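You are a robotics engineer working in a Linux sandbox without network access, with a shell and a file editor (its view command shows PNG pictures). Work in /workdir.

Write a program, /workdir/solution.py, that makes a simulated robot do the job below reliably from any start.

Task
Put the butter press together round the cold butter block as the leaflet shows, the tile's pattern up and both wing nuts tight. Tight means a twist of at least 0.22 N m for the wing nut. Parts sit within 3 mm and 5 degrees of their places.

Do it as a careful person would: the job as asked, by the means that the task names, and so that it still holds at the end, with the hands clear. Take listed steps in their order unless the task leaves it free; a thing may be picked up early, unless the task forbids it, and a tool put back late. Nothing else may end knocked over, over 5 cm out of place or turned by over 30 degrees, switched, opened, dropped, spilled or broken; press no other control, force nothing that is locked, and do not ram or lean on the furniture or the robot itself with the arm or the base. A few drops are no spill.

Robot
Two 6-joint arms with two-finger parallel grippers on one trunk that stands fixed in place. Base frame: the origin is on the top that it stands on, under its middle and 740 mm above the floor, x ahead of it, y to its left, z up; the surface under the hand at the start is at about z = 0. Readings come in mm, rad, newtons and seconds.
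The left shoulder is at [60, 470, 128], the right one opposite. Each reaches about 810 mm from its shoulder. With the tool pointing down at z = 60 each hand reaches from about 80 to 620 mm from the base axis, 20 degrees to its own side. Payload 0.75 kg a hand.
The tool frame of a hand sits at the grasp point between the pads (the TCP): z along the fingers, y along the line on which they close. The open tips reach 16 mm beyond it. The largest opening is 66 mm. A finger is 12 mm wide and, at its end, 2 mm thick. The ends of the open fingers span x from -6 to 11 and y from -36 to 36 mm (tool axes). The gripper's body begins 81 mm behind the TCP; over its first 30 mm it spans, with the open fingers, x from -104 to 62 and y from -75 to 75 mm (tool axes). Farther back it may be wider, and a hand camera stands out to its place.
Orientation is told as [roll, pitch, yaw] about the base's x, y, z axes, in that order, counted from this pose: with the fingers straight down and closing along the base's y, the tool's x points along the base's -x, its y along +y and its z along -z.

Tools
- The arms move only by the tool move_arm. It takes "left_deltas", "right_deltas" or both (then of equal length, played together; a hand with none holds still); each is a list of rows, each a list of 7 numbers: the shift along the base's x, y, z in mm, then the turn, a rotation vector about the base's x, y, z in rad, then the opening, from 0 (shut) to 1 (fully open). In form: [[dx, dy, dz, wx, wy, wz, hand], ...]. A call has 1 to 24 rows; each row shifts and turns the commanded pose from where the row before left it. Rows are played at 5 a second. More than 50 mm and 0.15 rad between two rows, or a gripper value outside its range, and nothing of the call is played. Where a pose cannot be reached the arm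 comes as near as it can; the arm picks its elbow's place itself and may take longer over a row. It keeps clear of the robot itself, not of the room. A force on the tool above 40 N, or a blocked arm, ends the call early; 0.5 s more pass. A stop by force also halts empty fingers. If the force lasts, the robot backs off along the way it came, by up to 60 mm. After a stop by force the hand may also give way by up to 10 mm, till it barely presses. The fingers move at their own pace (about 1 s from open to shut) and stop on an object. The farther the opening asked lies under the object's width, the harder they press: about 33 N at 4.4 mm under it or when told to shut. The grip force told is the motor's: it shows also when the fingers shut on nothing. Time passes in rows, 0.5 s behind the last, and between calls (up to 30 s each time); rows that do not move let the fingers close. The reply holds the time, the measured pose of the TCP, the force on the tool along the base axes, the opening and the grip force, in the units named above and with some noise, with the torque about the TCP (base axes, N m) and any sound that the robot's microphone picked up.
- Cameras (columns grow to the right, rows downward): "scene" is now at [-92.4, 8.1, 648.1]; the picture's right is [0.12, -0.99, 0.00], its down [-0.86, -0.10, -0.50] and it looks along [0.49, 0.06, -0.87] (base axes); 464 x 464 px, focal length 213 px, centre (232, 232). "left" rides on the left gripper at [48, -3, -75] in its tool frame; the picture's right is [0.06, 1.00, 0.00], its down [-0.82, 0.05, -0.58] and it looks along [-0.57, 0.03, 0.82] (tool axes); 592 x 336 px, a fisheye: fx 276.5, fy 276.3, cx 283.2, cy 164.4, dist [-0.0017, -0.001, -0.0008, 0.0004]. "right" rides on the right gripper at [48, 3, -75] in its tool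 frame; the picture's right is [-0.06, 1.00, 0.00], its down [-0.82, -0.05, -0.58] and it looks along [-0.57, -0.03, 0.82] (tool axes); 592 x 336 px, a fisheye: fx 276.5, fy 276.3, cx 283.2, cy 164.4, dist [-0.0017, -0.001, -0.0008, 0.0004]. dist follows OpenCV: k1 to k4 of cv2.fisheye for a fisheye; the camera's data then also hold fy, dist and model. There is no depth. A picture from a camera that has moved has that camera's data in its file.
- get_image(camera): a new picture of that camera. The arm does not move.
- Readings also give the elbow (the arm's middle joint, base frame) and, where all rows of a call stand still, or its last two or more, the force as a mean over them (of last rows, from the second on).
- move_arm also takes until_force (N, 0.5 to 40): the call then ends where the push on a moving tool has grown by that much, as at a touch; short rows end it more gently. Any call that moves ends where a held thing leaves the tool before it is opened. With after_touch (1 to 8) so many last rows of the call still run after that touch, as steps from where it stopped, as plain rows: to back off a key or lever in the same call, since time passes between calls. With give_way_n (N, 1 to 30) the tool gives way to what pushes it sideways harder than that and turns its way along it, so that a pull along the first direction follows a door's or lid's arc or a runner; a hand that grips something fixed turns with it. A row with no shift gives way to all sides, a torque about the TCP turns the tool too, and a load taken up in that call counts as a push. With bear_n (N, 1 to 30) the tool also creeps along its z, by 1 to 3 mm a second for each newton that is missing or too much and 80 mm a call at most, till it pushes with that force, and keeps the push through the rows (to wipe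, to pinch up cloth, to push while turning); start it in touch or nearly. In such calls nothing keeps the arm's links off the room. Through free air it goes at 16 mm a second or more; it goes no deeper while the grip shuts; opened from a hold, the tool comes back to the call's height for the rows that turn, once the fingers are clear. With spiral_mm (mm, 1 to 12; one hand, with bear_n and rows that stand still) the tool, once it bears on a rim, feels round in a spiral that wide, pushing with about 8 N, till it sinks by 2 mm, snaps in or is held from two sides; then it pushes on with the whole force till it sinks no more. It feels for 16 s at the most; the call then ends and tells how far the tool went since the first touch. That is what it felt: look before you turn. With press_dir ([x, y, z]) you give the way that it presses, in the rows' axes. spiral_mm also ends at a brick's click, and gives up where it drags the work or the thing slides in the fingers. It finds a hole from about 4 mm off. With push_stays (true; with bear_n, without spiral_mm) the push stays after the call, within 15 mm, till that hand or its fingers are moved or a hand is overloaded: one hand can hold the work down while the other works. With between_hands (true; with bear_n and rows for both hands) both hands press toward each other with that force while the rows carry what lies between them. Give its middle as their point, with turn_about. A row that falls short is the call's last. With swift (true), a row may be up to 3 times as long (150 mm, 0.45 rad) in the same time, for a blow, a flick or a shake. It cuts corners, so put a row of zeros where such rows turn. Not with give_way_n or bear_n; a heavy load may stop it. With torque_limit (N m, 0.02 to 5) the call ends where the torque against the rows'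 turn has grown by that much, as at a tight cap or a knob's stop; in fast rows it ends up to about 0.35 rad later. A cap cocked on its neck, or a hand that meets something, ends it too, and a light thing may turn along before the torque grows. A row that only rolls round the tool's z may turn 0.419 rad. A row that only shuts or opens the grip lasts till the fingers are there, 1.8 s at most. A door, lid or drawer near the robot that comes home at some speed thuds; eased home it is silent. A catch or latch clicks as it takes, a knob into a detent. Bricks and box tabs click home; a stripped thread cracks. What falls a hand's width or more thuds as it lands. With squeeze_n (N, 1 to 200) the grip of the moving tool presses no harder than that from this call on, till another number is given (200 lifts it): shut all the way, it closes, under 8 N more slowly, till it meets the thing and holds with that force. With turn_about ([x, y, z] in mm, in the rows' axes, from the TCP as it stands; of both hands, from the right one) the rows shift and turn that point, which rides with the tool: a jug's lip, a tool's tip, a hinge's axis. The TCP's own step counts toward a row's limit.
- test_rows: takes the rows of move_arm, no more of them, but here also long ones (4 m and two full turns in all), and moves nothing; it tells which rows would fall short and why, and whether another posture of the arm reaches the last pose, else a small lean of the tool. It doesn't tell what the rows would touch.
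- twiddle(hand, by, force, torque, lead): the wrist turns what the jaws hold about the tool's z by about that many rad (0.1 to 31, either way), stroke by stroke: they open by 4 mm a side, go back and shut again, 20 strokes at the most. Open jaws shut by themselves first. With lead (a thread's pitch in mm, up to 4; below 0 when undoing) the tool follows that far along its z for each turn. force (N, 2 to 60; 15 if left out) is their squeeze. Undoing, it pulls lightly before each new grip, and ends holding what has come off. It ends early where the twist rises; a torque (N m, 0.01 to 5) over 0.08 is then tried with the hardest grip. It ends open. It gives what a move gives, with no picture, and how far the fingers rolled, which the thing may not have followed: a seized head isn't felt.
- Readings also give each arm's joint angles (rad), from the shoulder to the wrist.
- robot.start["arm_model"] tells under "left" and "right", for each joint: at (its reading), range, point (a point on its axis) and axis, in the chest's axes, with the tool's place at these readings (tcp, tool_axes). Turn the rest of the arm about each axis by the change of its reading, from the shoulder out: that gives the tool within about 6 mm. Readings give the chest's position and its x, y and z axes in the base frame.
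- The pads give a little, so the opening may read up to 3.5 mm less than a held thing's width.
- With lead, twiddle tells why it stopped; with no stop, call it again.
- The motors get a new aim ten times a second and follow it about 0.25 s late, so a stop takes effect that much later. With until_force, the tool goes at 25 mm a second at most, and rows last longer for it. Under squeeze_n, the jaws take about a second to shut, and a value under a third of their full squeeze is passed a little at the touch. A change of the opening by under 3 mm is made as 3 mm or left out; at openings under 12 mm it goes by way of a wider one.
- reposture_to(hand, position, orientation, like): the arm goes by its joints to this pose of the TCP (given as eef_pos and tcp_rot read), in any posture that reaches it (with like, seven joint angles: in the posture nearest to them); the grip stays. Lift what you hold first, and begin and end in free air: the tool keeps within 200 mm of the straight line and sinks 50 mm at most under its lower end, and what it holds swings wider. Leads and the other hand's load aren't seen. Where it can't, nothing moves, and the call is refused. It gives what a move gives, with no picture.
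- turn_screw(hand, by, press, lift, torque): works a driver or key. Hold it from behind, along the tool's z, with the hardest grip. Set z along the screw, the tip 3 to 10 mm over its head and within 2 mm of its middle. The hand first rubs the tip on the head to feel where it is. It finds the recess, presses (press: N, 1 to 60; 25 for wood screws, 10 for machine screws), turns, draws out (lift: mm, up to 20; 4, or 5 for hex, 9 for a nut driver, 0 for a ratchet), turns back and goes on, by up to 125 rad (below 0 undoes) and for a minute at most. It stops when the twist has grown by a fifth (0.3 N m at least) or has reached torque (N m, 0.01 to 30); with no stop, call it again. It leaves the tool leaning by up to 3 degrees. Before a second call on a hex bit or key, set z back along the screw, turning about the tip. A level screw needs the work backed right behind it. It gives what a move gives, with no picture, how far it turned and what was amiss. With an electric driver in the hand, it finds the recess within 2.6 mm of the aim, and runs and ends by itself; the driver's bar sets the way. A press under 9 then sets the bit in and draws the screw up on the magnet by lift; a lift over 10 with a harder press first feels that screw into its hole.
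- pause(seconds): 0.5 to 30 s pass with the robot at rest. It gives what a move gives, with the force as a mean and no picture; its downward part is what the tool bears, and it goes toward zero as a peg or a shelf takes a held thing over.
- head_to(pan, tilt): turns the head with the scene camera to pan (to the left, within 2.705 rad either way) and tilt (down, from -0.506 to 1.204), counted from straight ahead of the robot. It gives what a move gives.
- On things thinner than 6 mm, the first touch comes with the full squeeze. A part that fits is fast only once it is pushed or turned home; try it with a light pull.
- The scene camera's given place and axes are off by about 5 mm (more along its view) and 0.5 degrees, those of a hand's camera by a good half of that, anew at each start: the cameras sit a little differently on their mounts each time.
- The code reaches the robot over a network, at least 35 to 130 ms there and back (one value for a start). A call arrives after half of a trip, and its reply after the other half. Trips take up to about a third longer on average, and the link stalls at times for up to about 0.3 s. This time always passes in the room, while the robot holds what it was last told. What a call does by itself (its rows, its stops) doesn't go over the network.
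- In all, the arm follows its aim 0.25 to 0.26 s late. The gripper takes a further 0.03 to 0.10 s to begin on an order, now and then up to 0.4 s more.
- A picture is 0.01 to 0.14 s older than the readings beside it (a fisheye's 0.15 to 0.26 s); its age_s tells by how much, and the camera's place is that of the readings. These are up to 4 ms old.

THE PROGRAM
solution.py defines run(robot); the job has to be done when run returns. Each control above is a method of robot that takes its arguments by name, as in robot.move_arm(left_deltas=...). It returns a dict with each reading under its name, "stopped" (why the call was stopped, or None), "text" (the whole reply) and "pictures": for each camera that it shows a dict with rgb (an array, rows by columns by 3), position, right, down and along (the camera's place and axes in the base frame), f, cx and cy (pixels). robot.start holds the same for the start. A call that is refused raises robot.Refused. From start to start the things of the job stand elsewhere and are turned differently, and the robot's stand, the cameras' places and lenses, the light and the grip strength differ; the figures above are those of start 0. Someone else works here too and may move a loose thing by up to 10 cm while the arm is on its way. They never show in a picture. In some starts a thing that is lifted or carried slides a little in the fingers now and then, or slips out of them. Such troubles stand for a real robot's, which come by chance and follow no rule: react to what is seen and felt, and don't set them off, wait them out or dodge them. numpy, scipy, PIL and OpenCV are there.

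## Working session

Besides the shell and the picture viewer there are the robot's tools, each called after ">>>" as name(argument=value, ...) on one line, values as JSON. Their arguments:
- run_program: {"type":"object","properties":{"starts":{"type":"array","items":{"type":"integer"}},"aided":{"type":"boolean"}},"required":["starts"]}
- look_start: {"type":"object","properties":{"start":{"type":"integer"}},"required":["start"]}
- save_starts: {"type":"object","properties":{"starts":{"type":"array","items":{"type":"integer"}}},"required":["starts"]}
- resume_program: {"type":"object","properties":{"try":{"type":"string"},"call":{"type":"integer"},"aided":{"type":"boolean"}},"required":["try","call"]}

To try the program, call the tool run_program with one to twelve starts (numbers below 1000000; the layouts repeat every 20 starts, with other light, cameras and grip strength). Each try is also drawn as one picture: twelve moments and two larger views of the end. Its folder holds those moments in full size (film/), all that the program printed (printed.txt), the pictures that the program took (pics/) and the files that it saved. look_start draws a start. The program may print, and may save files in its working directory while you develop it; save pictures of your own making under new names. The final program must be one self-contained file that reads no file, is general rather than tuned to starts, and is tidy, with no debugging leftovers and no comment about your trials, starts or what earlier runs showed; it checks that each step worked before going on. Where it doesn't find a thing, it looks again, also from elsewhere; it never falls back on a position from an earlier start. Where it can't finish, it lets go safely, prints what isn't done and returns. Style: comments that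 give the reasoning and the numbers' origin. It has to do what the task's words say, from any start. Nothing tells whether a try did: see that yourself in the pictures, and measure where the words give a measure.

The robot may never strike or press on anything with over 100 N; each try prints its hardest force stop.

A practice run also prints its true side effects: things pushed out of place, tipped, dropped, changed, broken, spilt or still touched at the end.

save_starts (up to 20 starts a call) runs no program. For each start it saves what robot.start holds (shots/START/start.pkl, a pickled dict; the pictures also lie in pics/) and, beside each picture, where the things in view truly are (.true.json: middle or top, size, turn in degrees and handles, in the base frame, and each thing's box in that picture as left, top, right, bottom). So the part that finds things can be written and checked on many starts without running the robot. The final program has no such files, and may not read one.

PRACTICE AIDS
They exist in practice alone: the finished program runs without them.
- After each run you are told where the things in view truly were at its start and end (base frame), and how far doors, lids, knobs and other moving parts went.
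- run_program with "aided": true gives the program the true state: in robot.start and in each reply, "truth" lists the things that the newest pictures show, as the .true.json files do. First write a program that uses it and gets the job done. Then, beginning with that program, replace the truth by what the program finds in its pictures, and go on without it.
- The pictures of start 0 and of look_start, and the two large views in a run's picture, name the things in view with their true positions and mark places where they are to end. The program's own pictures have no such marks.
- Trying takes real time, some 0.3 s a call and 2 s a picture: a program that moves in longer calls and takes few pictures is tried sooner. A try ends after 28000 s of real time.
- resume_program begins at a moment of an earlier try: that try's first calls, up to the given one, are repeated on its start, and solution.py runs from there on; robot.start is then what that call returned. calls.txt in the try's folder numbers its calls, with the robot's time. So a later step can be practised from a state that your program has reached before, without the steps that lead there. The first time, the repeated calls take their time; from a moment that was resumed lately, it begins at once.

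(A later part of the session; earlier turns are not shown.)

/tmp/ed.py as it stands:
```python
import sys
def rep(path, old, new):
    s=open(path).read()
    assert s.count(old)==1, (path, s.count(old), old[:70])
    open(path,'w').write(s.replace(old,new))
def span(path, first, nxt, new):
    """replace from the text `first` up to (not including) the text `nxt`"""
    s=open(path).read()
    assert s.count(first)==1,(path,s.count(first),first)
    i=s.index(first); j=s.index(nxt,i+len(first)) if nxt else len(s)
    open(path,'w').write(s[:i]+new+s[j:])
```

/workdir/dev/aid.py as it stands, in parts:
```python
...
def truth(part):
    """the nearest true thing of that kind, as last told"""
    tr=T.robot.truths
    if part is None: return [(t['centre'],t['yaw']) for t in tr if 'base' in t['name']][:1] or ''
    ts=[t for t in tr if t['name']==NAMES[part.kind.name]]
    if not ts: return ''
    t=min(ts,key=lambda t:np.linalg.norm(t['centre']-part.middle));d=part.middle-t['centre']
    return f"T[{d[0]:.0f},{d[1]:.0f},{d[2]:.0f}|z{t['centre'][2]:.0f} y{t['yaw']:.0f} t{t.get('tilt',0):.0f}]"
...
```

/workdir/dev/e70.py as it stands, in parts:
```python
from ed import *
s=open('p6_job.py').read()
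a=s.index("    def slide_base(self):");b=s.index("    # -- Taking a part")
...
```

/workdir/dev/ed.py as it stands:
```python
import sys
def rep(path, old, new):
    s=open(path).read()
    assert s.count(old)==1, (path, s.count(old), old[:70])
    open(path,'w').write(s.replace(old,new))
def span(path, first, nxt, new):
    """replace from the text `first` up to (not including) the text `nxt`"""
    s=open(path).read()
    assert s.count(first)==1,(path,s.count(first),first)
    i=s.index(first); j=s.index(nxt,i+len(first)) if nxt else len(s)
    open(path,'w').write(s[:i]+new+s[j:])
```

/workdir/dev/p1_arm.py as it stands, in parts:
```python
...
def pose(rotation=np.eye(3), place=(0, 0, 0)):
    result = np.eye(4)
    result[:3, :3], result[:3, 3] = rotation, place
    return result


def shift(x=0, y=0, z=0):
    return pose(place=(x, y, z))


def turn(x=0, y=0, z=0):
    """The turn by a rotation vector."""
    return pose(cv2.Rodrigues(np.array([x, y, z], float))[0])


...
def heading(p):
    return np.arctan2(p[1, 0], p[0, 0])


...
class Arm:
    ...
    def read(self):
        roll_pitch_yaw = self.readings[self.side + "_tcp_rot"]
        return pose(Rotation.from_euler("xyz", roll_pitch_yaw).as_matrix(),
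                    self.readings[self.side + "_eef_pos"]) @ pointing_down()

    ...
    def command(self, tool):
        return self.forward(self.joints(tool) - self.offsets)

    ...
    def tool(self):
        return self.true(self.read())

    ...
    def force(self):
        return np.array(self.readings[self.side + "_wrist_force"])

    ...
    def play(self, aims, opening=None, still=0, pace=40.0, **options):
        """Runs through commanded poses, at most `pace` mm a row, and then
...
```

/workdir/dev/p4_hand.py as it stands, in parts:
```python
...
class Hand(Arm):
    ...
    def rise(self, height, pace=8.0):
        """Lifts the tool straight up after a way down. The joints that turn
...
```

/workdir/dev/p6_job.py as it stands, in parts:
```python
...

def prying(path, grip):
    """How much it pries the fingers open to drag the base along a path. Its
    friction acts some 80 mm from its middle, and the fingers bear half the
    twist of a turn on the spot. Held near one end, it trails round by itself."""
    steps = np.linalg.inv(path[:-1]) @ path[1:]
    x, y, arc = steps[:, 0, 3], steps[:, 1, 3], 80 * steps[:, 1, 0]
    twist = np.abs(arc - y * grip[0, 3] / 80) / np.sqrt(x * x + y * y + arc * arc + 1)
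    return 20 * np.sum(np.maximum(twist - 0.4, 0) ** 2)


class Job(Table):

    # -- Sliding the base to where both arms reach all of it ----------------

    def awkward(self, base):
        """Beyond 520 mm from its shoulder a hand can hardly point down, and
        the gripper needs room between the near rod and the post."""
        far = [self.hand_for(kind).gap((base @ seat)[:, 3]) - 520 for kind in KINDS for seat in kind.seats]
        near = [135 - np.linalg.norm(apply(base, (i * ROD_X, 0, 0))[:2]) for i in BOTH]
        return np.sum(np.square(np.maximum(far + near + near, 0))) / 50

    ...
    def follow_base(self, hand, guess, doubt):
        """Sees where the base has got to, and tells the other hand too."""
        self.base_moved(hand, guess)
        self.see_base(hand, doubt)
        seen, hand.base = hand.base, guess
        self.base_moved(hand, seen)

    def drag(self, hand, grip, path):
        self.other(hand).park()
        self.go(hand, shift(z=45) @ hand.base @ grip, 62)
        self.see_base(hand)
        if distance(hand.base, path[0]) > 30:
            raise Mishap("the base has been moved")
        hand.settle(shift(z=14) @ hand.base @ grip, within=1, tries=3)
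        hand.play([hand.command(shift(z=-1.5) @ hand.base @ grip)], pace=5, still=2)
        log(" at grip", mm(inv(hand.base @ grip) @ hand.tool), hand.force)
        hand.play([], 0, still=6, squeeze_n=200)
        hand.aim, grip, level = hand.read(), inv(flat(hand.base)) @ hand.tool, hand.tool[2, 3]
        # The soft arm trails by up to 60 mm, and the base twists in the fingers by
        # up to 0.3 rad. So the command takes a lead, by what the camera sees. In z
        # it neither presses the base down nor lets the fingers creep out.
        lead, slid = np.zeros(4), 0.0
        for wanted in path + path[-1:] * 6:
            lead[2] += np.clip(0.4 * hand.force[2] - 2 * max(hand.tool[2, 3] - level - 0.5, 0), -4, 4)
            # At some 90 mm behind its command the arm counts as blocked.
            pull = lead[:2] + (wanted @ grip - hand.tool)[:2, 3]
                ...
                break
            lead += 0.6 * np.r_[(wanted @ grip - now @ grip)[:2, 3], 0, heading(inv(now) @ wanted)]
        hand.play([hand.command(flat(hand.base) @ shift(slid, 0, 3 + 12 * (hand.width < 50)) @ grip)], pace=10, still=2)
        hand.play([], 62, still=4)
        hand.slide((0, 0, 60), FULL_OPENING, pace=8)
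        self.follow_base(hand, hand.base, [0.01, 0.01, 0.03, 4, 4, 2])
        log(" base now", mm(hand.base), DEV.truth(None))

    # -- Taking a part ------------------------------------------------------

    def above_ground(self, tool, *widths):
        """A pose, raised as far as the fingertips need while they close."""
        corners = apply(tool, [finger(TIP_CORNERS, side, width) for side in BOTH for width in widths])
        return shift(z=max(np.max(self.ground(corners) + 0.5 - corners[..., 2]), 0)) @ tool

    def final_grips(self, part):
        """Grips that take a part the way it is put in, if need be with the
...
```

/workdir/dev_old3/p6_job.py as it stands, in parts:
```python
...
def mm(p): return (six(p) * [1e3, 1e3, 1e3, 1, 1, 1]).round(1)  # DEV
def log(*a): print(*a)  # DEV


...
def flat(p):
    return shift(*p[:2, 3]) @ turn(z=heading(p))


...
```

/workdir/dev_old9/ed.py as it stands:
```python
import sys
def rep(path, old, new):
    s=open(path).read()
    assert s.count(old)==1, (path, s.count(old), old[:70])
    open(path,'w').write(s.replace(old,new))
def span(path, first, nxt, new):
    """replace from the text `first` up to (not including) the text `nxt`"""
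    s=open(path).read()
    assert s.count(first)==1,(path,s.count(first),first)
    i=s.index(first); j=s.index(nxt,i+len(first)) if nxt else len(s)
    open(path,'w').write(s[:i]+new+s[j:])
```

>>> run_program(starts=[203,163,154,176,201,160,179,174], aided=true)

```text
start 203: the program ran to its end; ended at 240 s after 143 calls; force stops 0; side effects: none; picture: runs/051_start203/film.png
truly, at the start (base frame, mm): butter press base middle [319.0, 80.0, 68.0], turned 65.0 degrees; pattern tile middle [216.0, -287.0, 16.0], turned -123.0 degrees; cold butter block middle [102.0, -129.0, 17.0], turned -4.0 degrees; long side board middle [268.0, 455.0, 40.0], turned -97.0 degrees; short end board middle [395.0, 471.0, 36.0], turned -97.0 degrees; spacer collar middle [422.0, -275.0, 14.0], turned 1.0 degrees; long side board middle [325.0, 448.0, 40.0], turned -97.0 degrees; short end board middle [390.0, 344.0, 36.0], turned -97.0 degrees; spacer collar middle [425.0, -234.0, 14.0], turned 180.0 degrees; red peg middle [474.0, 493.0, 39.0], turned 83.0 degrees; red peg middle [470.0, 457.0, 39.0], turned 83.0 degrees; red peg middle [465.0, 421.0, 39.0], turned 83.0 degrees; red peg middle [460.0, 385.0, 39.0], turned 83.0 degrees; plunger bar middle [370.0, -222.0, 23.0], turned -90.0 degrees; wing nut middle [514.0, -278.0, 10.0], turned -76.0 degrees; wing nut middle [512.0, -187.0, 17.0], turned 116.0 degrees
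truly, at the end (base frame, mm): butter press base middle [203.0, 31.0, 68.0], turned 164.0 degrees; pattern tile middle [216.0, -287.0, 16.0], turned -123.0 degrees; cold butter block middle [102.0, -129.0, 17.0], turned -4.0 degrees; long side board middle [268.0, 455.0, 40.0], turned -97.0 degrees; short end board middle [395.0, 471.0, 36.0], turned -97.0 degrees; spacer collar middle [422.0, -275.0, 14.0], turned 1.0 degrees; long side board middle [325.0, 448.0, 40.0], turned -97.0 degrees; short end board middle [390.0, 344.0, 36.0], turned -97.0 degrees; spacer collar middle [425.0, -234.0, 14.0], turned 180.0 degrees; red peg middle [474.0, 493.0, 39.0], turned 83.0 degrees; red peg middle [470.0, 457.0, 39.0], turned 83.0 degrees; red peg middle [465.0, 421.0, 39.0], turned 83.0 degrees; red peg middle [460.0, 385.0, 39.0], turned 83.0 degrees; plunger bar middle [370.0, -222.0, 23.0], turned -90.0 degrees; wing nut middle [514.0, -278.0, 10.0], turned -76.0 degrees; wing nut middle [512.0, -187.0, 17.0], turned 116.0 degrees
370s real, cpu 60, mem 236 0 troubles | [   0.     0.  -280.2  208.9   29.1    0. ]

start 163: the program ran to its end; ended at 237 s after 139 calls; force stops 0; side effects: none; picture: runs/051_start163/film.png
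truly, at the start (base frame, mm): butter press base middle [319.0, 80.0, 68.0], turned 65.0 degrees; pattern tile middle [216.0, -287.0, 16.0], turned -123.0 degrees; cold butter block middle [102.0, -129.0, 17.0], turned -4.0 degrees; long side board middle [268.0, 455.0, 40.0], turned -97.0 degrees; short end board middle [395.0, 471.0, 36.0], turned -97.0 degrees; spacer collar middle [422.0, -275.0, 14.0], turned 1.0 degrees; long side board middle [325.0, 448.0, 40.0], turned -97.0 degrees; short end board middle [390.0, 344.0, 36.0], turned -97.0 degrees; spacer collar middle [425.0, -234.0, 14.0], turned 180.0 degrees; red peg middle [474.0, 493.0, 39.0], turned 83.0 degrees; red peg middle [470.0, 457.0, 39.0], turned 83.0 degrees; red peg middle [465.0, 421.0, 39.0], turned 83.0 degrees; red peg middle [460.0, 385.0, 39.0], turned 83.0 degrees; plunger bar middle [370.0, -222.0, 23.0], turned -90.0 degrees; wing nut middle [514.0, -278.0, 10.0], turned -76.0 degrees; wing nut middle [512.0, -187.0, 17.0], turned 116.0 degrees
truly, at the end (base frame, mm): butter press base middle [204.0, 32.0, 68.0], turned 164.0 degrees; pattern tile middle [216.0, -287.0, 16.0], turned -123.0 degrees; cold butter block middle [102.0, -129.0, 17.0], turned -4.0 degrees; long side board middle [268.0, 455.0, 40.0], turned -97.0 degrees; short end board middle [395.0, 471.0, 36.0], turned -97.0 degrees; spacer collar middle [422.0, -275.0, 14.0], turned 1.0 degrees; long side board middle [325.0, 448.0, 40.0], turned -97.0 degrees; short end board middle [390.0, 344.0, 36.0], turned -97.0 degrees; spacer collar middle [425.0, -234.0, 14.0], turned 180.0 degrees; red peg middle [474.0, 493.0, 39.0], turned 83.0 degrees; red peg middle [470.0, 457.0, 39.0], turned 83.0 degrees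; red peg middle [465.0, 421.0, 39.0], turned 83.0 degrees; red peg middle [460.0, 385.0, 39.0], turned 83.0 degrees; plunger bar middle [370.0, -222.0, 23.0], turned -90.0 degrees; wing nut middle [514.0, -278.0, 10.0], turned -76.0 degrees; wing nut middle [512.0, -187.0, 17.0], turned 116.0 degrees
345s real, cpu 58, mem 234 0 troubles | [   0.     0.  -278.3  209.8   30.3    0. ]

start 154: the program ran to its end; ended at 272 s after 140 calls; force stops 0; side effects: none; picture: runs/051_start154/film.png
truly, at the start (base frame, mm): butter press base middle [324.0, 63.0, 68.0], turned -174.0 degrees; pattern tile middle [152.0, -296.0, 15.0], turned -148.0 degrees; cold butter block middle [134.0, -124.0, 17.0], turned -129.0 degrees; long side board middle [270.0, 442.0, 40.0], turned -97.0 degrees; short end board middle [397.0, 459.0, 36.0], turned -97.0 degrees; spacer collar middle [475.0, -288.0, 11.0], turned 149.0 degrees; long side board middle [328.0, 435.0, 40.0], turned -97.0 degrees; short end board middle [394.0, 332.0, 36.0], turned -97.0 degrees; spacer collar middle [303.0, -123.0, 14.0], turned -84.0 degrees; red peg middle [477.0, 481.0, 39.0], turned 83.0 degrees; red peg middle [472.0, 446.0, 39.0], turned 83.0 degrees; red peg middle [468.0, 410.0, 39.0], turned 83.0 degrees; red peg middle [464.0, 374.0, 39.0], turned 83.0 degrees; plunger bar middle [339.0, -295.0, 23.0], turned 74.0 degrees; wing nut middle [439.0, -211.0, 17.0], turned -119.0 degrees; wing nut middle [384.0, -136.0, 17.0], turned -98.0 degrees
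truly, at the end (base frame, mm): butter press base middle [232.0, 23.0, 68.0], turned 163.0 degrees; pattern tile middle [152.0, -296.0, 15.0], turned -148.0 degrees; cold butter block middle [134.0, -124.0, 17.0], turned -129.0 degrees; long side board middle [270.0, 442.0, 40.0], turned -97.0 degrees; short end board middle [397.0, 459.0, 36.0], turned -97.0 degrees; spacer collar middle [475.0, -288.0, 11.0], turned 149.0 degrees; long side board middle [328.0, 435.0, 40.0], turned -97.0 degrees; short end board middle [394.0, 332.0, 36.0], turned -97.0 degrees; spacer collar middle [303.0, -123.0, 14.0], turned -84.0 degrees; plunger bar middle [339.0, -295.0, 23.0], turned 74.0 degrees; wing nut middle [439.0, -211.0, 17.0], turned -119.0 degrees; wing nut middle [384.0, -136.0, 17.0], turned -98.0 degrees; green parts board middle [366.0, 400.0, 12.0], turned -97.0 degrees; vinegar cruet middle [275.0, -690.0, 46.0], turned 90.0 degrees; green parts board middle [331.0, -249.0, 4.0], turned -96.0 degrees; salt shaker middle [195.0, -690.0, 31.0], turned 90.0 degrees
390s real, cpu 73, mem 232 0 troubles | [   0.     0.  -296.8  229.8   22.1    0. ]

start 176: the program ran to its end; ended at 185 s after 93 calls; force stops 0; side effects: none; picture: runs/051_start176/film.png
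truly, at the start (base frame, mm): butter press base middle [312.0, -21.0, 68.0], turned -142.0 degrees; pattern tile middle [242.0, -408.0, 18.0], turned -170.0 degrees; cold butter block middle [135.0, -222.0, 17.0], turned 140.0 degrees; long side board middle [253.0, 336.0, 40.0], turned -101.0 degrees; short end board middle [381.0, 343.0, 36.0], turned -101.0 degrees; spacer collar middle [461.0, -200.0, 14.0], turned 78.0 degrees; long side board middle [310.0, 324.0, 40.0], turned -101.0 degrees; short end board middle [368.0, 217.0, 36.0], turned -101.0 degrees; spacer collar middle [499.0, -265.0, 14.0], turned 79.0 degrees; red peg middle [462.0, 359.0, 39.0], turned 79.0 degrees; red peg middle [455.0, 324.0, 39.0], turned 79.0 degrees; red peg middle [448.0, 288.0, 39.0], turned 79.0 degrees; red peg middle [440.0, 253.0, 39.0], turned 79.0 degrees; plunger bar middle [378.0, -371.0, 23.0], turned -105.0 degrees; wing nut middle [542.0, -330.0, 9.0], turned -150.0 degrees; wing nut middle [496.0, -467.0, 8.0], turned -31.0 degrees
truly, at the end (base frame, mm): butter press base middle [200.0, 25.0, 68.0], turned 161.0 degrees; pattern tile middle [242.0, -408.0, 18.0], turned -170.0 degrees; cold butter block middle [135.0, -222.0, 17.0], turned 140.0 degrees; long side board middle [253.0, 336.0, 40.0], turned -101.0 degrees; short end board middle [381.0, 343.0, 36.0], turned -101.0 degrees; spacer collar middle [461.0, -200.0, 14.0], turned 78.0 degrees; long side board middle [310.0, 324.0, 40.0], turned -101.0 degrees; short end board middle [368.0, 217.0, 36.0], turned -101.0 degrees; spacer collar middle [499.0, -265.0, 14.0], turned 79.0 degrees; red peg middle [462.0, 359.0, 39.0], turned 79.0 degrees; red peg middle [455.0, 324.0, 39.0], turned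 79.0 degrees; red peg middle [448.0, 288.0, 39.0], turned 79.0 degrees; red peg middle [440.0, 253.0, 39.0], turned 79.0 degrees; plunger bar middle [378.0, -371.0, 23.0], turned -105.0 degrees; wing nut middle [542.0, -330.0, 9.0], turned -150.0 degrees; wing nut middle [496.0, -467.0, 8.0], turned -31.0 degrees
273s real, cpu 45, mem 234 0 troubles | [  -2.8   -3.9 -352.1  202.4   24.5   -1.4]

start 201: the program ran to its end; ended at 180 s after 92 calls; force stops 0; side effects: none; picture: runs/051_start201/film.png
truly, at the start (base frame, mm): butter press base middle [344.0, 46.0, 68.0], turned -90.0 degrees; pattern tile middle [187.0, -327.0, 18.0], turned -122.0 degrees; cold butter block middle [167.0, -146.0, 23.0], turned 72.0 degrees; long side board middle [202.0, 387.0, 40.0], turned -96.0 degrees; short end board middle [329.0, 406.0, 36.0], turned -96.0 degrees; spacer collar middle [466.0, -355.0, 11.0], turned -94.0 degrees; long side board middle [260.0, 381.0, 40.0], turned -96.0 degrees; short end board middle [328.0, 280.0, 36.0], turned -96.0 degrees; spacer collar middle [424.0, -348.0, 14.0], turned -94.0 degrees; red peg middle [407.0, 431.0, 39.0], turned 84.0 degrees; red peg middle [404.0, 395.0, 39.0], turned 84.0 degrees; red peg middle [400.0, 359.0, 39.0], turned 84.0 degrees; red peg middle [397.0, 323.0, 39.0], turned 84.0 degrees; plunger bar middle [320.0, -272.0, 23.0], turned -90.0 degrees; wing nut middle [418.0, -109.0, 9.0], turned 47.0 degrees; wing nut middle [391.0, -399.0, 17.0], turned -141.0 degrees
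truly, at the end (base frame, mm): butter press base middle [221.0, 29.0, 68.0], turned -21.0 degrees; pattern tile middle [187.0, -327.0, 18.0], turned -122.0 degrees; cold butter block middle [167.0, -146.0, 23.0], turned 72.0 degrees; long side board middle [202.0, 387.0, 40.0], turned -96.0 degrees; short end board middle [329.0, 406.0, 36.0], turned -96.0 degrees; spacer collar middle [466.0, -355.0, 11.0], turned -94.0 degrees; long side board middle [260.0, 381.0, 40.0], turned -96.0 degrees; short end board middle [328.0, 280.0, 36.0], turned -96.0 degrees; spacer collar middle [424.0, -348.0, 14.0], turned -94.0 degrees; red peg middle [407.0, 431.0, 39.0], turned 84.0 degrees; red peg middle [404.0, 395.0, 39.0], turned 84.0 degrees; red peg middle [400.0, 359.0, 39.0], turned 84.0 degrees; red peg middle [397.0, 323.0, 39.0], turned 84.0 degrees; plunger bar middle [320.0, -272.0, 23.0], turned -90.0 degrees; wing nut middle [418.0, -109.0, 9.0], turned 47.0 degrees; wing nut middle [391.0, -399.0, 17.0], turned -141.0 degrees
276s real, cpu 43, mem 234 0 troubles | [   0.     0.  -377.6  218.1   26.2    0. ]

start 160: the program ran to its end; ended at 190 s after 93 calls; force stops 0; side effects: none; picture: runs/051_start160/film.png
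truly, at the start (base frame, mm): butter press base middle [355.0, 46.0, 68.0], turned -89.0 degrees; pattern tile middle [237.0, -375.0, 18.0], turned 179.0 degrees; cold butter block middle [215.0, -218.0, 23.0], turned 11.0 degrees; long side board middle [237.0, 411.0, 40.0], turned -105.0 degrees; short end board middle [365.0, 411.0, 36.0], turned -105.0 degrees; spacer collar middle [302.0, -174.0, 14.0], turned 2.0 degrees; long side board middle [293.0, 397.0, 40.0], turned -105.0 degrees; short end board middle [345.0, 286.0, 36.0], turned -105.0 degrees; spacer collar middle [481.0, -257.0, 14.0], turned -133.0 degrees; red peg middle [447.0, 422.0, 39.0], turned 75.0 degrees; red peg middle [438.0, 388.0, 39.0], turned 75.0 degrees; red peg middle [428.0, 353.0, 39.0], turned 75.0 degrees; red peg middle [419.0, 318.0, 39.0], turned 75.0 degrees; plunger bar middle [373.0, -289.0, 23.0], turned -89.0 degrees; wing nut middle [554.0, -336.0, 9.0], turned -126.0 degrees; wing nut middle [505.0, -414.0, 17.0], turned -12.0 degrees
truly, at the end (base frame, mm): butter press base middle [215.0, 21.0, 68.0], turned -18.0 degrees; pattern tile middle [237.0, -375.0, 18.0], turned 179.0 degrees; cold butter block middle [215.0, -218.0, 23.0], turned 11.0 degrees; long side board middle [237.0, 411.0, 40.0], turned -105.0 degrees; short end board middle [365.0, 411.0, 36.0], turned -105.0 degrees; spacer collar middle [302.0, -174.0, 14.0], turned 2.0 degrees; long side board middle [293.0, 397.0, 40.0], turned -105.0 degrees; short end board middle [345.0, 286.0, 36.0], turned -105.0 degrees; spacer collar middle [481.0, -257.0, 14.0], turned -133.0 degrees; red peg middle [447.0, 422.0, 39.0], turned 75.0 degrees; red peg middle [438.0, 388.0, 39.0], turned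 75.0 degrees; red peg middle [428.0, 353.0, 39.0], turned 75.0 degrees; plunger bar middle [373.0, -289.0, 23.0], turned -89.0 degrees; wing nut middle [554.0, -336.0, 9.0], turned -126.0 degrees; wing nut middle [505.0, -414.0, 17.0], turned -12.0 degrees; green parts board middle [326.0, 357.0, 12.0], turned -105.0 degrees
272s real, cpu 43, mem 235 0 troubles | [   0.     0.  -326.7  215.3   19.1    0. ]

start 179: the program ran to its end; ended at 175 s after 84 calls; force stops 0; side effects: none; picture: runs/051_start179/film.png
truly, at the start (base frame, mm): butter press base middle [286.0, 83.0, 68.0], turned 34.0 degrees; pattern tile middle [173.0, -274.0, 14.0], turned -25.0 degrees; cold butter block middle [181.0, -119.0, 22.0], turned 35.0 degrees; long side board middle [249.0, 423.0, 40.0], turned -92.0 degrees; short end board middle [374.0, 451.0, 36.0], turned -92.0 degrees; spacer collar middle [430.0, -140.0, 14.0], turned -12.0 degrees; long side board middle [307.0, 421.0, 40.0], turned -92.0 degrees; short end board middle [382.0, 325.0, 36.0], turned -92.0 degrees; spacer collar middle [476.0, -120.0, 14.0], turned -114.0 degrees; red peg middle [451.0, 481.0, 39.0], turned 88.0 degrees; red peg middle [450.0, 445.0, 39.0], turned 88.0 degrees; red peg middle [449.0, 409.0, 39.0], turned 88.0 degrees; red peg middle [448.0, 373.0, 39.0], turned 88.0 degrees; plunger bar middle [362.0, -226.0, 23.0], turned -89.0 degrees; wing nut middle [296.0, -337.0, 17.0], turned 4.0 degrees; wing nut middle [495.0, -303.0, 16.0], turned -80.0 degrees
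truly, at the end (base frame, mm): butter press base middle [208.0, 17.0, 68.0], turned -19.0 degrees; pattern tile middle [173.0, -274.0, 14.0], turned -25.0 degrees; cold butter block middle [181.0, -119.0, 22.0], turned 35.0 degrees; long side board middle [249.0, 423.0, 40.0], turned -92.0 degrees; short end board middle [374.0, 451.0, 36.0], turned -92.0 degrees; spacer collar middle [430.0, -140.0, 14.0], turned -12.0 degrees; long side board middle [307.0, 421.0, 40.0], turned -92.0 degrees; short end board middle [382.0, 325.0, 36.0], turned -92.0 degrees; spacer collar middle [476.0, -120.0, 14.0], turned -114.0 degrees; red peg middle [451.0, 481.0, 39.0], turned 88.0 degrees; red peg middle [450.0, 445.0, 39.0], turned 88.0 degrees; red peg middle [449.0, 409.0, 39.0], turned 88.0 degrees; red peg middle [448.0, 373.0, 39.0], turned 88.0 degrees; plunger bar middle [362.0, -226.0, 23.0], turned -89.0 degrees; wing nut middle [296.0, -337.0, 17.0], turned 4.0 degrees; wing nut middle [495.0, -303.0, 16.0], turned -80.0 degrees
256s real, cpu 42, mem 229 0 troubles | [   0.     0.  -326.1  206.    17.9    0. ]

start 174: the program ran to its end; ended at 206 s after 100 calls; force stops 0; side effects: none; picture: runs/051_start174/film.png
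truly, at the start (base frame, mm): butter press base middle [324.0, 63.0, 68.0], turned -174.0 degrees; pattern tile middle [152.0, -296.0, 15.0], turned -148.0 degrees; cold butter block middle [134.0, -124.0, 17.0], turned -129.0 degrees; long side board middle [270.0, 442.0, 40.0], turned -97.0 degrees; short end board middle [397.0, 459.0, 36.0], turned -97.0 degrees; spacer collar middle [475.0, -288.0, 11.0], turned 149.0 degrees; long side board middle [328.0, 435.0, 40.0], turned -97.0 degrees; short end board middle [394.0, 332.0, 36.0], turned -97.0 degrees; spacer collar middle [303.0, -123.0, 14.0], turned -84.0 degrees; red peg middle [477.0, 481.0, 39.0], turned 83.0 degrees; red peg middle [472.0, 446.0, 39.0], turned 83.0 degrees; red peg middle [468.0, 410.0, 39.0], turned 83.0 degrees; red peg middle [464.0, 374.0, 39.0], turned 83.0 degrees; plunger bar middle [339.0, -295.0, 23.0], turned 74.0 degrees; wing nut middle [439.0, -211.0, 17.0], turned -119.0 degrees; wing nut middle [384.0, -136.0, 17.0], turned -98.0 degrees
truly, at the end (base frame, mm): butter press base middle [235.0, 14.0, 68.0], turned 167.0 degrees; pattern tile middle [152.0, -296.0, 15.0], turned -148.0 degrees; cold butter block middle [134.0, -124.0, 17.0], turned -129.0 degrees; long side board middle [270.0, 442.0, 40.0], turned -97.0 degrees; short end board middle [397.0, 459.0, 36.0], turned -97.0 degrees; long side board middle [328.0, 435.0, 40.0], turned -97.0 degrees; short end board middle [394.0, 332.0, 36.0], turned -97.0 degrees; spacer collar middle [303.0, -123.0, 14.0], turned -84.0 degrees; red peg middle [472.0, 446.0, 39.0], turned 83.0 degrees; red peg middle [468.0, 410.0, 39.0], turned 83.0 degrees; plunger bar middle [339.0, -295.0, 23.0], turned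 74.0 degrees; wing nut middle [439.0, -211.0, 17.0], turned -119.0 degrees; wing nut middle [384.0, -136.0, 17.0], turned -98.0 degrees; green parts board middle [366.0, 400.0, 12.0], turned -97.0 degrees; vinegar cruet middle [275.0, -690.0, 46.0], turned 90.0 degrees; green parts board middle [331.0, -249.0, 4.0], turned -96.0 degrees
294s real, cpu 51, mem 233 0 troubles | [   0.     0.  -228.2  232.6   14.5    0. ]
```

```bash
cd /workdir; for s in 203 154 176 174; do echo "== $s"; grep -E "^slide| plan|step|dragged|base now|at grip|Trouble|  base" runs/051_start$s/out.txt | sed -e 's/, 68.0//' -e 's/\.0,/,/g' | cut -c1-170; done | head -150
```

```text
== 203
slide 1999.92 -> 12.77 2.74 [   0.    0. -300.  210.   30.    0.]
 plan 10.66 23 left 0.31 37.7 [ 24.78  27.11 132.82   0.08]
 at grip [-2.2  0.6 -2.2  1.4  0.4  0.2] [ 0.  -2.9  7.4]
   step [-71.9   1.9  -7.8] [0.   0.   2.12 0.  ] slid 1.28 0.05 55.9 [12.  -9.6  3.8] 0.7 [([319, 80.0], 65.0)]
  base left 0.8 [ -0.4   0.6 -85.2  -1.4   3.9   0. ]
   step [-90.4   5.3  -8.2] [-6.32  1.22  3.24  0.04] slid 2.81 0.13 57.1 [13.3 -8.5  0.3] 1.14 [([313, 84.0], 68.0)]
   step [-84.9   8.3  -6.5] [-13.92   0.19   2.08   0.1 ] slid 3.83 0.2 58.8 [13.9 -4.4  2.5] 1.31 [([305, 88.0], 73.0)]
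   step [-82.8   8.1  -6.3] [-20.66  -3.42   1.46   0.15] slid 3.94 0.25 60.3 [14.6  0.   6. ] 1.45 [([298, 89.0], 78.0)]
   step [-58.1   5.7  -1.7] [-26.93  -7.48   1.97   0.2 ] slid 2.81 0.28 60.9 [11.2  3.   2.9] 1.12 [([285, 88.0], 84.0)]
   step [-30.3   2.7   0.1] [-29.42 -10.74   1.88   0.23] slid 2.3 0.29 61.3 [11.9  5.5  5.2] 1.16 [([276, 85.0], 90.0)]
   step [-42.2   0.7   1.1] [-30.02 -12.4    2.63   0.25] slid 1.67 0.32 62.2 [12.2  3.4  4.3] 1.33 [([269, 84.0], 94.0)]
   step [-31.   -0.8   3.1] [-30.32 -12.86   2.7    0.28] slid 1.37 0.33 62.4 [10.3  1.1  1.2] 1.06 [([260, 82.0], 100.0)]
   step [-29.6  -1.5   2.2] [-29.29 -12.14   2.07   0.29] slid 1.96 0.34 63.0 [12.9 -0.4  4.7] 1.27 [([254, 82.0], 104.0)]
   step [-27.1  -1.8   3.8] [-28.92 -11.09   2.4    0.31] slid 2.98 0.35 63.4 [11.7  1.9  5.5] 1.14 [([247, 81.0], 109.0)]
   step [-19.5  -2.    5.1] [-27.74  -9.47   3.31   0.33] slid 4.58 0.36 63.8 [10.6  1.5  3.7] 1.15 [([239, 81.0], 113.0)]
   step [-36.5  -3.3   3.4] [-25.89  -7.24   3.49   0.34] slid 6.24 0.39 64.9 [12.6 -0.3  3.6] 1.04 [([235, 81.0], 117.0)]
   step [-32.4  -2.5   4.9] [-25.86  -4.96   3.84   0.36] slid 7.93 0.4 65.1 [9.3 1.1 2.8] 0.87 [([227, 81.0], 122.0)]
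   step [-30.4  -3.7   3.7] [-24.88  -2.48   4.22   0.38] slid 9.65 0.41 65.5 [ 9.1 -2.8  1.6] 0.89 [([221, 81.0], 126.0)]
   step [-15.7  -3.5   3.5] [-25.13   0.22   4.08   0.4 ] slid 10.78 0.41 65.7 [10.2 -3.8  1. ] 0.82 [([215, 81.0], 132.0)]
   step [-18.1  -3.6   2.5] [-25.32   2.94   3.83   0.41] slid 12.22 0.41 65.7 [ 9.4 -5.8 -0.8] 0.37 [([209, 82.0], 136.0)]
   step [-10.4  -3.4   1.7] [-26.19   5.18   3.51   0.42] slid 13.23 0.41 65.9 [11.2 -6.6  0.6] 0.18 [([203, 84.0], 141.0)]
   step [-14.    6.4  -4.7] [-27.37   7.04   3.75   0.43] slid 13.44 0.41 65.9 [5.4 7.5 5.5] 0.63 [([199, 84.0], 145.0)]
   step [22.1 10.8 -6.9] [-25.9    2.29   5.69   0.44] slid 11.1 0.38 64.9 [ 1.3 16.6  8.9] 1.77 [([197, 76.0], 151.0)]
  base left 0.83 [ 0.9  2.4 62.6  4.1 -3.1 -0. ]
   step [73.6 12.  -6.8] [-22.04  -4.04   6.72   0.42] slid 6.98 0.32 62.6 [-0.5 17.1 10.3] 1.63 [([195, 65.0], 158.0)]
  base left 0.84 [ 1.4  1.6 90.5  5.2 -4.4  0.1]
   step [119.2  12.1  -5.6] [-16.58  -9.23   8.59   0.38] slid 1.89 0.23 59.4 [-1.7 18.2  9.5] 1.88 [([194, 52.0], 165.0)]
  base left 0.85 [ -5.4  -2.2 107.4   1.1  -5.1  -0.1]
   step [163.8  13.   -3. ] [-10.17 -12.33   9.64   0.31] slid 1.02 0.12 57.1 [-5.8 17.9  2.4] 1.48 [([192, 38.0], 171.0)]
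  base left 0.86 [ 0.2 -1.  94.8  0.3 -4.2  0.1]
   step [178.9  12.2  -0.8] [ -2.42 -12.58   8.64   0.21] slid 0.92 0.03 55.6 [-10.4  18.7   1.4] 1.55 [([193, 35.0], 172.0)]
   step [156.    7.1   0.4] [  5.32 -11.08   7.11   0.1 ] slid 1.77 -0.05 55.6 [-11.   15.2   0.4] 1.07 [([197, 32.0], 171.0)]
   step [131.    3.9   0.4] [10.3  -8.53  6.13  0.01] slid 1.57 -0.12 56.9 [-11.9  15.8   2.3] 1.13 [([200, 32.0], 169.0)]
   step [129.9   4.    0.1] [13.29 -6.02  5.8  -0.07] slid -0.53 -0.19 58.6 [-9.2  3.7  0.2] 0.6 [([200, 32.0], 169.0)]
   step [112.9   3.2  -0.6] [16.3  -3.71  5.67 -0.15] slid -1.29 -0.25 60.3 [-10.1   4.5  -1.5] 0.57 [([201, 32.0], 169.0)]
   step [104.3   2.7  -1.6] [18.67 -2.04  4.94 -0.22] slid -3.08 -0.31 61.7 [-9.8  2.8 -0.3] 0.56 [([202, 33.0], 168.0)]
 base now [  -2.    -5.1 2970.8  209.2   33.1   -0.3] [([203, 34.0], 169.0)]
slide 31.75 -> 12.77 2.74 [   0.    0. -300.  210.   30.    0.]
 plan 4.41 5 left 0.33 37.7 [0.   0.   0.29 0.11]
 at grip [-1.4 -2.4 -4.   0.6 -1.2 -0.2] [-0.8 -0.4  5. ]
   step [37.2 -8.5  4.3] [0.   0.   2.56 0.  ] slid 0.08 -0.0 55.2 [  4.2 -14.6  -1.4] 0.09 [([203, 34.0], 169.0)]
   step [  6.5 -12.1   2.3] [-4.31  4.42  2.   -0.02] slid 3.66 0.0 55.2 [  5.7 -17.1   0.9] 0.75 [([200, 42.0], 166.0)]
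   step [23.6 -1.7 -5.1] [-10.98   7.61   1.87  -0.03] slid 4.48 -0.01 55.2 [ 2.5 -2.3 -1.3] 0.52 [([199, 44.0], 165.0)]
   step [ 55.    8.5 -11.1] [-12.66   5.45   1.31  -0.04] slid 3.97 -0.06 55.9 [-4.  10.9  6.9] 0.53 [([199, 44.0], 165.0)]
   step [ 54.4   8.3 -10.9] [-9.42 -1.21  4.01 -0.07] slid 2.8 -0.09 56.5 [-5.4 19.9  7.3] 0.93 [([199, 44.0], 165.0)]
   step [47.2  6.5 -8.1] [-6.28 -7.73  6.06 -0.11] slid 1.62 -0.13 57.3 [-5.8 24.5  9.2] 1.42 [([200, 40.0], 165.0)]
   step [44.   4.4 -5.2] [ -3.7  -12.5    7.91  -0.13] slid 0.31 -0.15 57.8 [-6.4 22.   5.9] 1.49 [([201, 37.0], 164.0)]
   step [38.4  2.7 -2.3] [ -1.82 -15.26   8.28  -0.16] slid -0.56 -0.17 58.2 [-6.  23.7  6.2] 1.38 [([202, 34.0], 164.0)]
   step [21.7  1.   0. ] [ -0.48 -16.22   9.    -0.18] slid -0.66 -0.17 58.2 [-5.7 21.7  4.2] 1.57 [([203, 31.0], 163.0)]
 base now [  -2.1   -2.3 2869.   209.5   30.2   -0.2] [([203, 31.0], 164.0)]
slide 12.1 -> 12.77 2.74 [   0.    0. -300.  210.   30.    0.]
== 154
slide 1051.71 -> 5.59 0.0 [   0.    0. -300.  220.   20.    0.]
 plan 3.67 11 left 0.52 0.72 [0.   0.   2.74 0.  ]
 at grip [ 3.8 -0.7  3.2  0.1 -0.4  0.1] [-1.4  0.2  5.4]
   step [40.7 10.2  3.8] [0.   0.   1.68 0.  ] slid 0.13 -0.0 55.1 [ 3.9 -2.6  6.6] 0.01 [([324, 63.0], -174.0)]
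   step [80.4 20.4  7.8] [-5.99 -2.66  4.32 -0.02] slid -0.75 -0.03 55.4 [11.1 -7.8  1.2] 0.02 [([324, 63.0], -174.0)]
  base left 0.84 [ 1.  -0.6 55.7  4.1  0.4  0.1]
   step [115.   29.5  13. ] [-18.14  -7.64   4.8   -0.07] slid -4.83 -0.09 56.3 [15.3 -4.1  0. ] 0.31 [([323, 63.0], -174.0)]
  base left 0.83 [-0.2 -0.3 69.2  7.   1.   0.1]
   step [128.3  34.3  16.6] [-28.59 -11.96   4.8   -0.14] slid -11.9 -0.15 57.7 [13.8  2.8  3.6] 0.96 [([318, 61.0], -176.0)]
  base left 0.83 [-0.9 -0.4 88.6  6.   1.7 -0. ]
   step [145.1  40.5  20.9] [-29.7  -11.64   5.33  -0.22] slid -18.01 -0.24 59.7 [15.3  2.4  2.9] 1.16 [([314, 60.0], -177.0)]
  base left 0.81 [ 1.  -1.2 83.7  7.5  2.2  0.1]
   step [154.8  45.9  24.5] [-28.56  -9.64   5.16  -0.31] slid -25.69 -0.32 62.1 [15.2  2.8  4.8] 1.14 [([310, 56.0], -179.0)]
  base left 0.83 [  0.1   3.  105.3  -6.6  -3.5  -0.1]
 base now [ -1.    1.9 117.3 300.2  52.3  -0.9] [([303, 53.0], -173.0)]
slide 698.8 -> 5.59 0.0 [   0.    0. -300.  220.   20.    0.]
 plan 3.0 9 left 0.57 0.72 [0.   0.   3.68 0.  ]
 at grip [ 1.9  0.7  2.7 -0.5  0.1  0.2] [-1.   0.3  6.5]
   step [52.4  9.9  4.3] [0.   0.   3.08 0.  ] slid -0.14 -0.0 55.1 [ 3.1 -3.1  6.1] 0.02 [([303, 53.0], -173.0)]
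   step [104.9  19.7   8.9] [-5.72 -2.99  5.52 -0.03] slid 0.15 -0.05 55.7 [ 8.1 -3.1  1. ] 0.29 [([303, 53.0], -173.0)]
   step [158.4  28.8  14.7] [-17.44  -8.56   5.92  -0.09] slid -2.26 -0.13 57.1 [13.3 -0.1  3.1] 0.46 [([303, 53.0], -173.0)]
  base left 0.83 [ -0.2  -0.5 119.2   6.4   1.2   0.1]
   step [187.5  34.3  18.9] [-26.06 -12.55   7.16  -0.19] slid -8.75 -0.24 59.7 [15.6  2.6  3.7] 1.24 [([300, 50.0], -175.0)]
  base left 0.82 [  1.4  -0.7 122.3  10.    2.4  -0.3]
   step [184.7  36.8  19.7] [-25.85 -11.61   7.17  -0.3 ] slid -18.99 -0.36 63.8 [10.8  4.8  3.8] 1.03 [([293, 44.0], -178.0)]
  base left 0.77 [-0.5 -2.2 46.2  6.1  1.1  0.2]
   step [135.7  38.7  18.7] [-33.02 -12.54   7.64  -0.41] slid -25.18 -0.41 65.8 [11.3  4.5  2.2] 0.92 [([285, 36.0], 176.0)]
  base left 0.81 [ 0.9  4.2 60.8 -8.5 -8.7  0. ]
 base now [ -0.6   2.6  -7.5 273.   27.8  -0.6] [([276, 28.0], 180.0)]
slide 225.36 -> 5.59 0.0 [   0.    0. -300.  220.   20.    0.]
 plan 2.33 7 left 0.53 0.72 [0.46 0.56 6.92 0.  ]
 at grip [ 1.9 -1.8 -5.4 -1.5  1.3  0.7] [-2.2  3.7  5. ]
   step [75.7  9.5  6.1] [0.   0.   1.92 0.  ] slid -0.42 -0.02 55.1 [ 2.4 -3.3  7.4] -0.13 [([276, 28.0], 180.0)]
   step [155.   18.5  13.1] [-5.97 -3.27  4.88 -0.05] slid 0.28 -0.11 56.5 [ 7.  -1.7  5.1] 0.26 [([276, 28.0], 180.0)]
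   step [224.5  25.9  20.5] [-18.18  -9.47   6.92  -0.14] slid -3.13 -0.25 59.7 [11.2  2.4  6.5] 0.6 [([276, 28.0], 179.0)]
  base left 0.79 [  1.7  -1.3 136.5   7.8   1.5  -0.2]
   step [223.6  28.6  20.7] [-25.43 -12.73   9.33  -0.27] slid -11.1 -0.38 64.1 [10.2  4.7 -1.7] 0.56 [([268, 19.0], 174.0)]
  base left 0.79 [-1.6 -0.2  4.9  8.3 -0.1  0.5]
   step [98.4 28.5  6.6] [-38.   -16.91   8.53  -0.41] slid -19.41 -0.39 64.7 [12.5 -1.7  1. ] 0.74 [([258, 12.0], 168.0)]
  base left 0.6 [  2.6  -9.5 -13.4   6.8  -0.2   0.5]
   step [19.6 19.5 -1. ] [-53.44 -15.29   8.44  -0.47] slid -26.2 -0.37 63.8 [13.5 -2.7 -0.3] 0.65 [([248, 11.0], 164.0)]
  base left 0.82 [-4.3  9.4 88.7  0.6 -5.7 -0.7]
 base now [  -5.3   -0.3 -191.6  237.2    7.6   -0.8] [([240, 8.0], 169.0)]
slide 30.39 -> 5.59 0.0 [   0.    0. -300.  220.   20.    0.]
 plan 1.0 3 left 0.31 -37.7 [0.   0.   0.   0.88]
 at grip [-2.7  1.4 -1.7  0.7 -0.8  0.2] [-0.8 -0.9  8.3]
   step [42.7  8.8 -2.6] [0.   0.   3.16 0.  ] slid -0.39 -0.01 55.1 [  6.2 -16.3   2.6] -0.01 [([240, 9.0], 169.0)]
  base left 0.81 [-0.9  0.5  6.9  4.3  0.2 -0.1]
   step [31.4 12.8  1.6] [-4.52  3.76  4.2  -0.03] slid -4.66 -0.01 55.4 [  6.3 -15.8  -0.9] 0.16 [([236, 18.0], 165.0)]
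   step [ 5.6 10.5  4.5] [-11.96   5.79   3.84  -0.04] slid -6.65 -0.0 55.1 [  8.9 -17.8   0.1] -0.1 [([235, 21.0], 163.0)]
   step [-1.   9.7  5. ] [-18.76   5.2    3.88  -0.05] slid -6.8 -0.0 55.1 [ 10.1 -14.8  -0.3] 0.01 [([234, 22.0], 163.0)]
   step [-0.9  9.7  5. ] [-25.22   4.03   3.76  -0.05] slid -6.95 0.0 55.1 [ 12.5 -12.6   0.9] 0.04 [([234, 22.0], 163.0)]
   step [-0.6  9.8  5. ] [-31.66   2.84   4.12  -0.05] slid -7.15 0.0 55.1 [ 15.1 -14.7   0.1] 0.05 [([234, 22.0], 163.0)]
   step [-1.   9.8  5. ] [-38.14   1.72   4.16  -0.05] slid -9.68 0.0 55.1 [ 14.9 -11.    0.4] 0.12 [([234, 22.0], 163.0)]
   step [2.  8.3 5.1] [-44.63   0.57   4.32  -0.05] slid -10.35 0.01 55.1 [15.2 -5.8  1.8] -0.17 [([233, 23.0], 163.0)]
 base now [  -2.3   -0.5 -298.1  229.3   22.8   -0.7] [([232, 23.0], 163.0)]
slide 13.14 -> 5.59 0.0 [   0.    0. -300.  220.   20.    0.]
== 176
slide 725.88 -> 5.47 0.0 [   0.    0. -300.  220.   20.    0.]
 plan 4.67 14 right 0.71 -37.7 [ 1.77  1.38  0.   30.21]
 at grip [ -5.4 -13.8   6.   -0.1  -0.8  -4.7] [-3.1 -6.8 10.9]
   step [66.8 11.2 -6.9] [0.   0.   2.52 0.  ] slid 0.31 -0.03 55.4 [12.2  9.7  7.5] -0.04 [([312, -21.0], -141.0)]
  base right 0.81 [  0.4   1.1 115.    2.7   5.    0. ]
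   step [ 98.3  16.5 -11.7] [-8.76  0.88  5.52 -0.04] slid -2.69 -0.14 57.2 [17.8 11.   3.4] -2.52 [([308, -23.0], -144.0)]
  base right 0.85 [ 0.2  0.7 49.4  3.4  2.3 -0.3]
   step [60.5 14.1 -9.9] [-22.01   3.9    6.88  -0.1 ] slid -6.16 -0.19 58.6 [14.4  3.2 -1. ] -3.69 [([293, -23.0], -150.0)]
   step [23.   9.3 -4.7] [-32.8    6.79   6.48  -0.14] slid -9.71 -0.18 58.1 [11.8 -1.5 -0.3] -3.84 [([275, -21.0], -158.0)]
  base right 0.85 [  0.   -3.7 -45.2   4.6  -2.5   0.1]
   step [-32.5   7.7  -1.9] [-39.19   7.83   6.36  -0.15] slid -14.32 -0.14 57.5 [12.9  1.1  0.1] -4.08 [([260, -19.0], -164.0)]
   step [-12.2  10.4  -2.1] [-43.73   6.86   6.4   -0.13] slid -15.75 -0.15 57.5 [16.7  7.3  3. ] -4.23 [([251, -19.0], -166.0)]
   step [ 3.5  6.4 -0.4] [-50.05   6.39   7.6   -0.12] slid -19.2 -0.16 57.8 [13.   4.1  1. ] -4.36 [([234, -18.0], -170.0)]
   step [23.6  9.4  0.3] [-53.87   6.13   8.    -0.12] slid -21.5 -0.17 57.8 [16.9  4.5  2.4] -4.29 [([226, -17.0], -173.0)]
   step [24.3  2.5  1.7] [-59.52   5.95   8.96  -0.14] slid -23.89 -0.19 58.6 [13.5  2.4  0.3] -4.51 [([206, -16.0], -177.0)]
   step [29.2 -9.  -5.7] [-61.03   5.47   9.08  -0.15] slid -24.24 -0.18 58.3 [  7.4 -11.3   0.6] -4.08 [([198, -13.0], 179.0)]
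   step [ 16.6 -17.   -9.1] [-55.38   9.18   9.32  -0.17] slid -24.22 -0.17 58.3 [  3.9 -14.7   2. ] -4.0 [([193, -5.0], 174.0)]
   step [  2.  -22.6 -10.6] [-44.44  13.51  10.12  -0.18] slid -23.8 -0.15 57.5 [ -2.2 -18.    3.8] -3.52 [([190, 5.0], 168.0)]
   step [-33.2 -26.4  -8.9] [-29.82  16.77  11.64  -0.18] slid -23.03 -0.09 56.7 [ -4.5 -17.8   2.4] -3.37 [([190, 20.0], 162.0)]
   step [-57.7 -26.3  -6.2] [-13.35  16.52  12.6   -0.16] slid -21.6 -0.04 55.6 [ -9.  -14.5  -0.1] -3.54 [([191, 22.0], 160.0)]
   step [-66.6 -25.5  -6. ] [ 2.42 14.22 12.56 -0.13] slid -20.34 -0.01 55.4 [-12.2 -10.5   1.8] -3.06 [([192, 23.0], 160.0)]
   step [-57.4 -18.   -1.8] [17.6  11.74 13.28 -0.09] slid -18.02 0.04 55.4 [-14.1 -10.3  -2.5] -2.8 [([200, 25.0], 161.0)]
 base now [  -2.8   -3.9 -352.1  202.4   24.5   -1.4] [([200, 25.0], 161.0)]
slide 10.35 -> 5.47 0.0 [   0.    0. -300.  220.   20.    0.]
== 174
slide 1064.43 -> 5.59 0.0 [   0.    0. -300.  220.   20.    0.]
 plan 3.67 11 left 0.52 0.72 [0.   0.   2.79 0.  ]
 at grip [-0.5 -2.6 -2.7 -0.5 -0.8 -0.2] [-0.8  0.   6.7]
   step [41.5  9.9  3.4] [0.  0.  2.6 0. ] slid 0.31 -0.0 55.0 [ 3.6 -4.4  5.5] 0.03 [([324, 63.0], -174.0)]
   step [81.8 20.5  7.7] [-5.83 -2.45  4.8  -0.02] slid -0.49 -0.03 55.2 [ 9.7 -5.1  2.4] 0.25 [([324, 63.0], -174.0)]
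   step [104.5  27.   13. ] [-18.05  -7.4    5.76  -0.07] slid -3.13 -0.07 56.0 [16.5 -6.1 -0.5] 0.31 [([320, 63.0], -175.0)]
  base left 0.82 [ 1.2 -0.2 59.9  4.7  0.8  0.2]
   step [110.9  28.4  15.4] [-28.85 -12.44   5.56  -0.14] slid -7.88 -0.13 57.0 [16.2  0.4  0.9] 1.06 [([312, 60.0], -177.0)]
  base left 0.83 [-1.4 -0.9 70.5  6.   0.9  0.1]
   step [118.5  31.3  16.5] [-30.84 -13.16   4.8   -0.2 ] slid -13.91 -0.2 58.8 [12.4  4.6  2.8] 1.26 [([305, 56.0], -179.0)]
  base left 0.82 [-0.2  1.7 64.9  6.   1.3 -0. ]
   step [122.7  35.5  16.8] [-33.48 -13.05   4.39  -0.27] slid -19.96 -0.27 60.5 [11.8  4.9  2.3] 1.26 [([299, 49.0], 178.0)]
  base left 0.81 [ 0.6 -1.8 47.6  5.1  1.1 -0.1]
   step [103.3  39.3  16.6] [-36.   -11.52   3.8   -0.35] slid -25.11 -0.31 62.0 [13.1  4.6  3.5] 0.91 [([292, 43.0], 175.0)]
```

```bash
cd /workdir/dev; cat > e71.py <<'EOF'
from ed import *
span('p6_job.py','        hand.play([], 0, still=6, squeeze_n=200)\n        hand.aim, grip, level','    # -- Taking a part','''        hand.play([], 0, still=6, squeeze_n=WEAK)
        hand.aim, grip, level = hand.read(), inv(flat(hand.base)) @ hand.tool, hand.tool[2, 3]
        # The soft arm trails by up to 60 mm, and the base twists in the fingers by
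        # up to 0.4 rad. So the command takes a lead (x, y, and the turn as an arc
        # of 100 mm), by what the camera sees.
        lead, lift, slid, done = np.zeros(3), 0.0, 0.0, 0
        for _ in range(2 * len(path) + 6):
            wanted = path[done] @ shift(slid) @ shift(*grip[:3, 3])
            # At some 90 mm behind its command the arm counts as blocked.
            pull = lead[:2] + (wanted - hand.tool)[:2, 3]
            lead -= np.r_[pull * max(1 - 78 / np.linalg.norm(pull), 0), lead[2] - np.clip(lead[2], -45, 45)]
            # It is neither to press the base down nor to let the fingers creep out.
            lift += np.clip(0.4 * hand.force[2] - 2 * max(hand.tool[2, 3] - level - 0.5, 0), -4, 4)
            before = flat(hand.tool)
            hand.play([hand.command(shift(*lead[:2], lift) @ wanted @ turn(z=lead[2] / 100) @ pose(grip[:3, :3]))],
                      pace=8, still=2)
            if hand.width < 50:
                break
            self.follow_base(hand, flat(hand.tool) @ inv(before) @ hand.base, [0.015, 0.015, 0.04, 3, 2, 1.5])
            now = flat(hand.base)
            slid = (inv(now) @ hand.tool - grip)[0, 3]
            miss = np.r_[(path[done] @ grip - now @ grip)[:2, 3], 100 * heading(inv(now) @ path[done])]
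            log("   step", done, miss.round(1), lead.round(), "slid", round(slid), heading(inv(now) @ hand.tool @ inv(grip)), hand.force.round(), hand.tool[2, 3] - level, DEV.truth(None))
            # Farther along the slots, the gripper's body would meet a rod.
            if abs(slid) > 22 or done == len(path) - 1 and self.awkward(now) < self.awkward(path[-1]) + 5:
                break
            # A lead that has carried the base too far is mostly given up at once.
            lead = np.where(np.sign(lead) * miss < -5, 0.4 * lead, lead) + 0.6 * miss
            done += done < len(path) - 1 and np.linalg.norm(miss) < 16
        hand.play([hand.command(shift(z=2 + 12 * (hand.width < 50)) @ hand.tool)], pace=10, still=2)
        hand.play([], FULL_OPENING, still=4)
        hand.rise(60)
        self.follow_base(hand, hand.base, [0.01, 0.01, 0.03, 4, 4, 2])
        log(" base now", mm(hand.base), DEV.truth(None))

''')
span('p6_job.py','def prying(path, grip):','class Job(Table):','''WEAK = 200  # DEV
def prying(path, grip):
    """How hard it is on a grip to drag the base along a path. The base's friction
    acts some 80 mm from its middle; held near one end, it trails round by itself.
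    The fingers bear 0.4 of the twist of a turn on the spot, or 0.7 of the pull
    straight along the slots."""
    steps = np.linalg.inv(path[:-1]) @ path[1:]
    x, y, arc = steps[:, 0, 3], steps[:, 1, 3], 80 * steps[:, 1, 0]
    load = np.hypot((arc - y * grip[0, 3] / 80) / 0.4, x / 0.7) / np.sqrt(x * x + y * y + arc * arc + 1)
    return 3 * np.sum(np.maximum(load - 1, 0) ** 2)


''')
EOF
python3 e71.py; cat t76.py | head -30
```

```text
from mock import *
import glob,time
seen=set()
for f in sorted(glob.glob('/workdir/runs/04[3-5]_*/cp_survey.pkl'))[::-1]:
    run=f.split('/')[-2];n=int(run.split('start')[1])%20
    if n in seen: continue
    seen.add(n);job=make(run,'survey');t=time.time();print('##',n,mm(job.right.base)[2:5],end=' ');job.plan_slide();print(round(time.time()-t,1))
```

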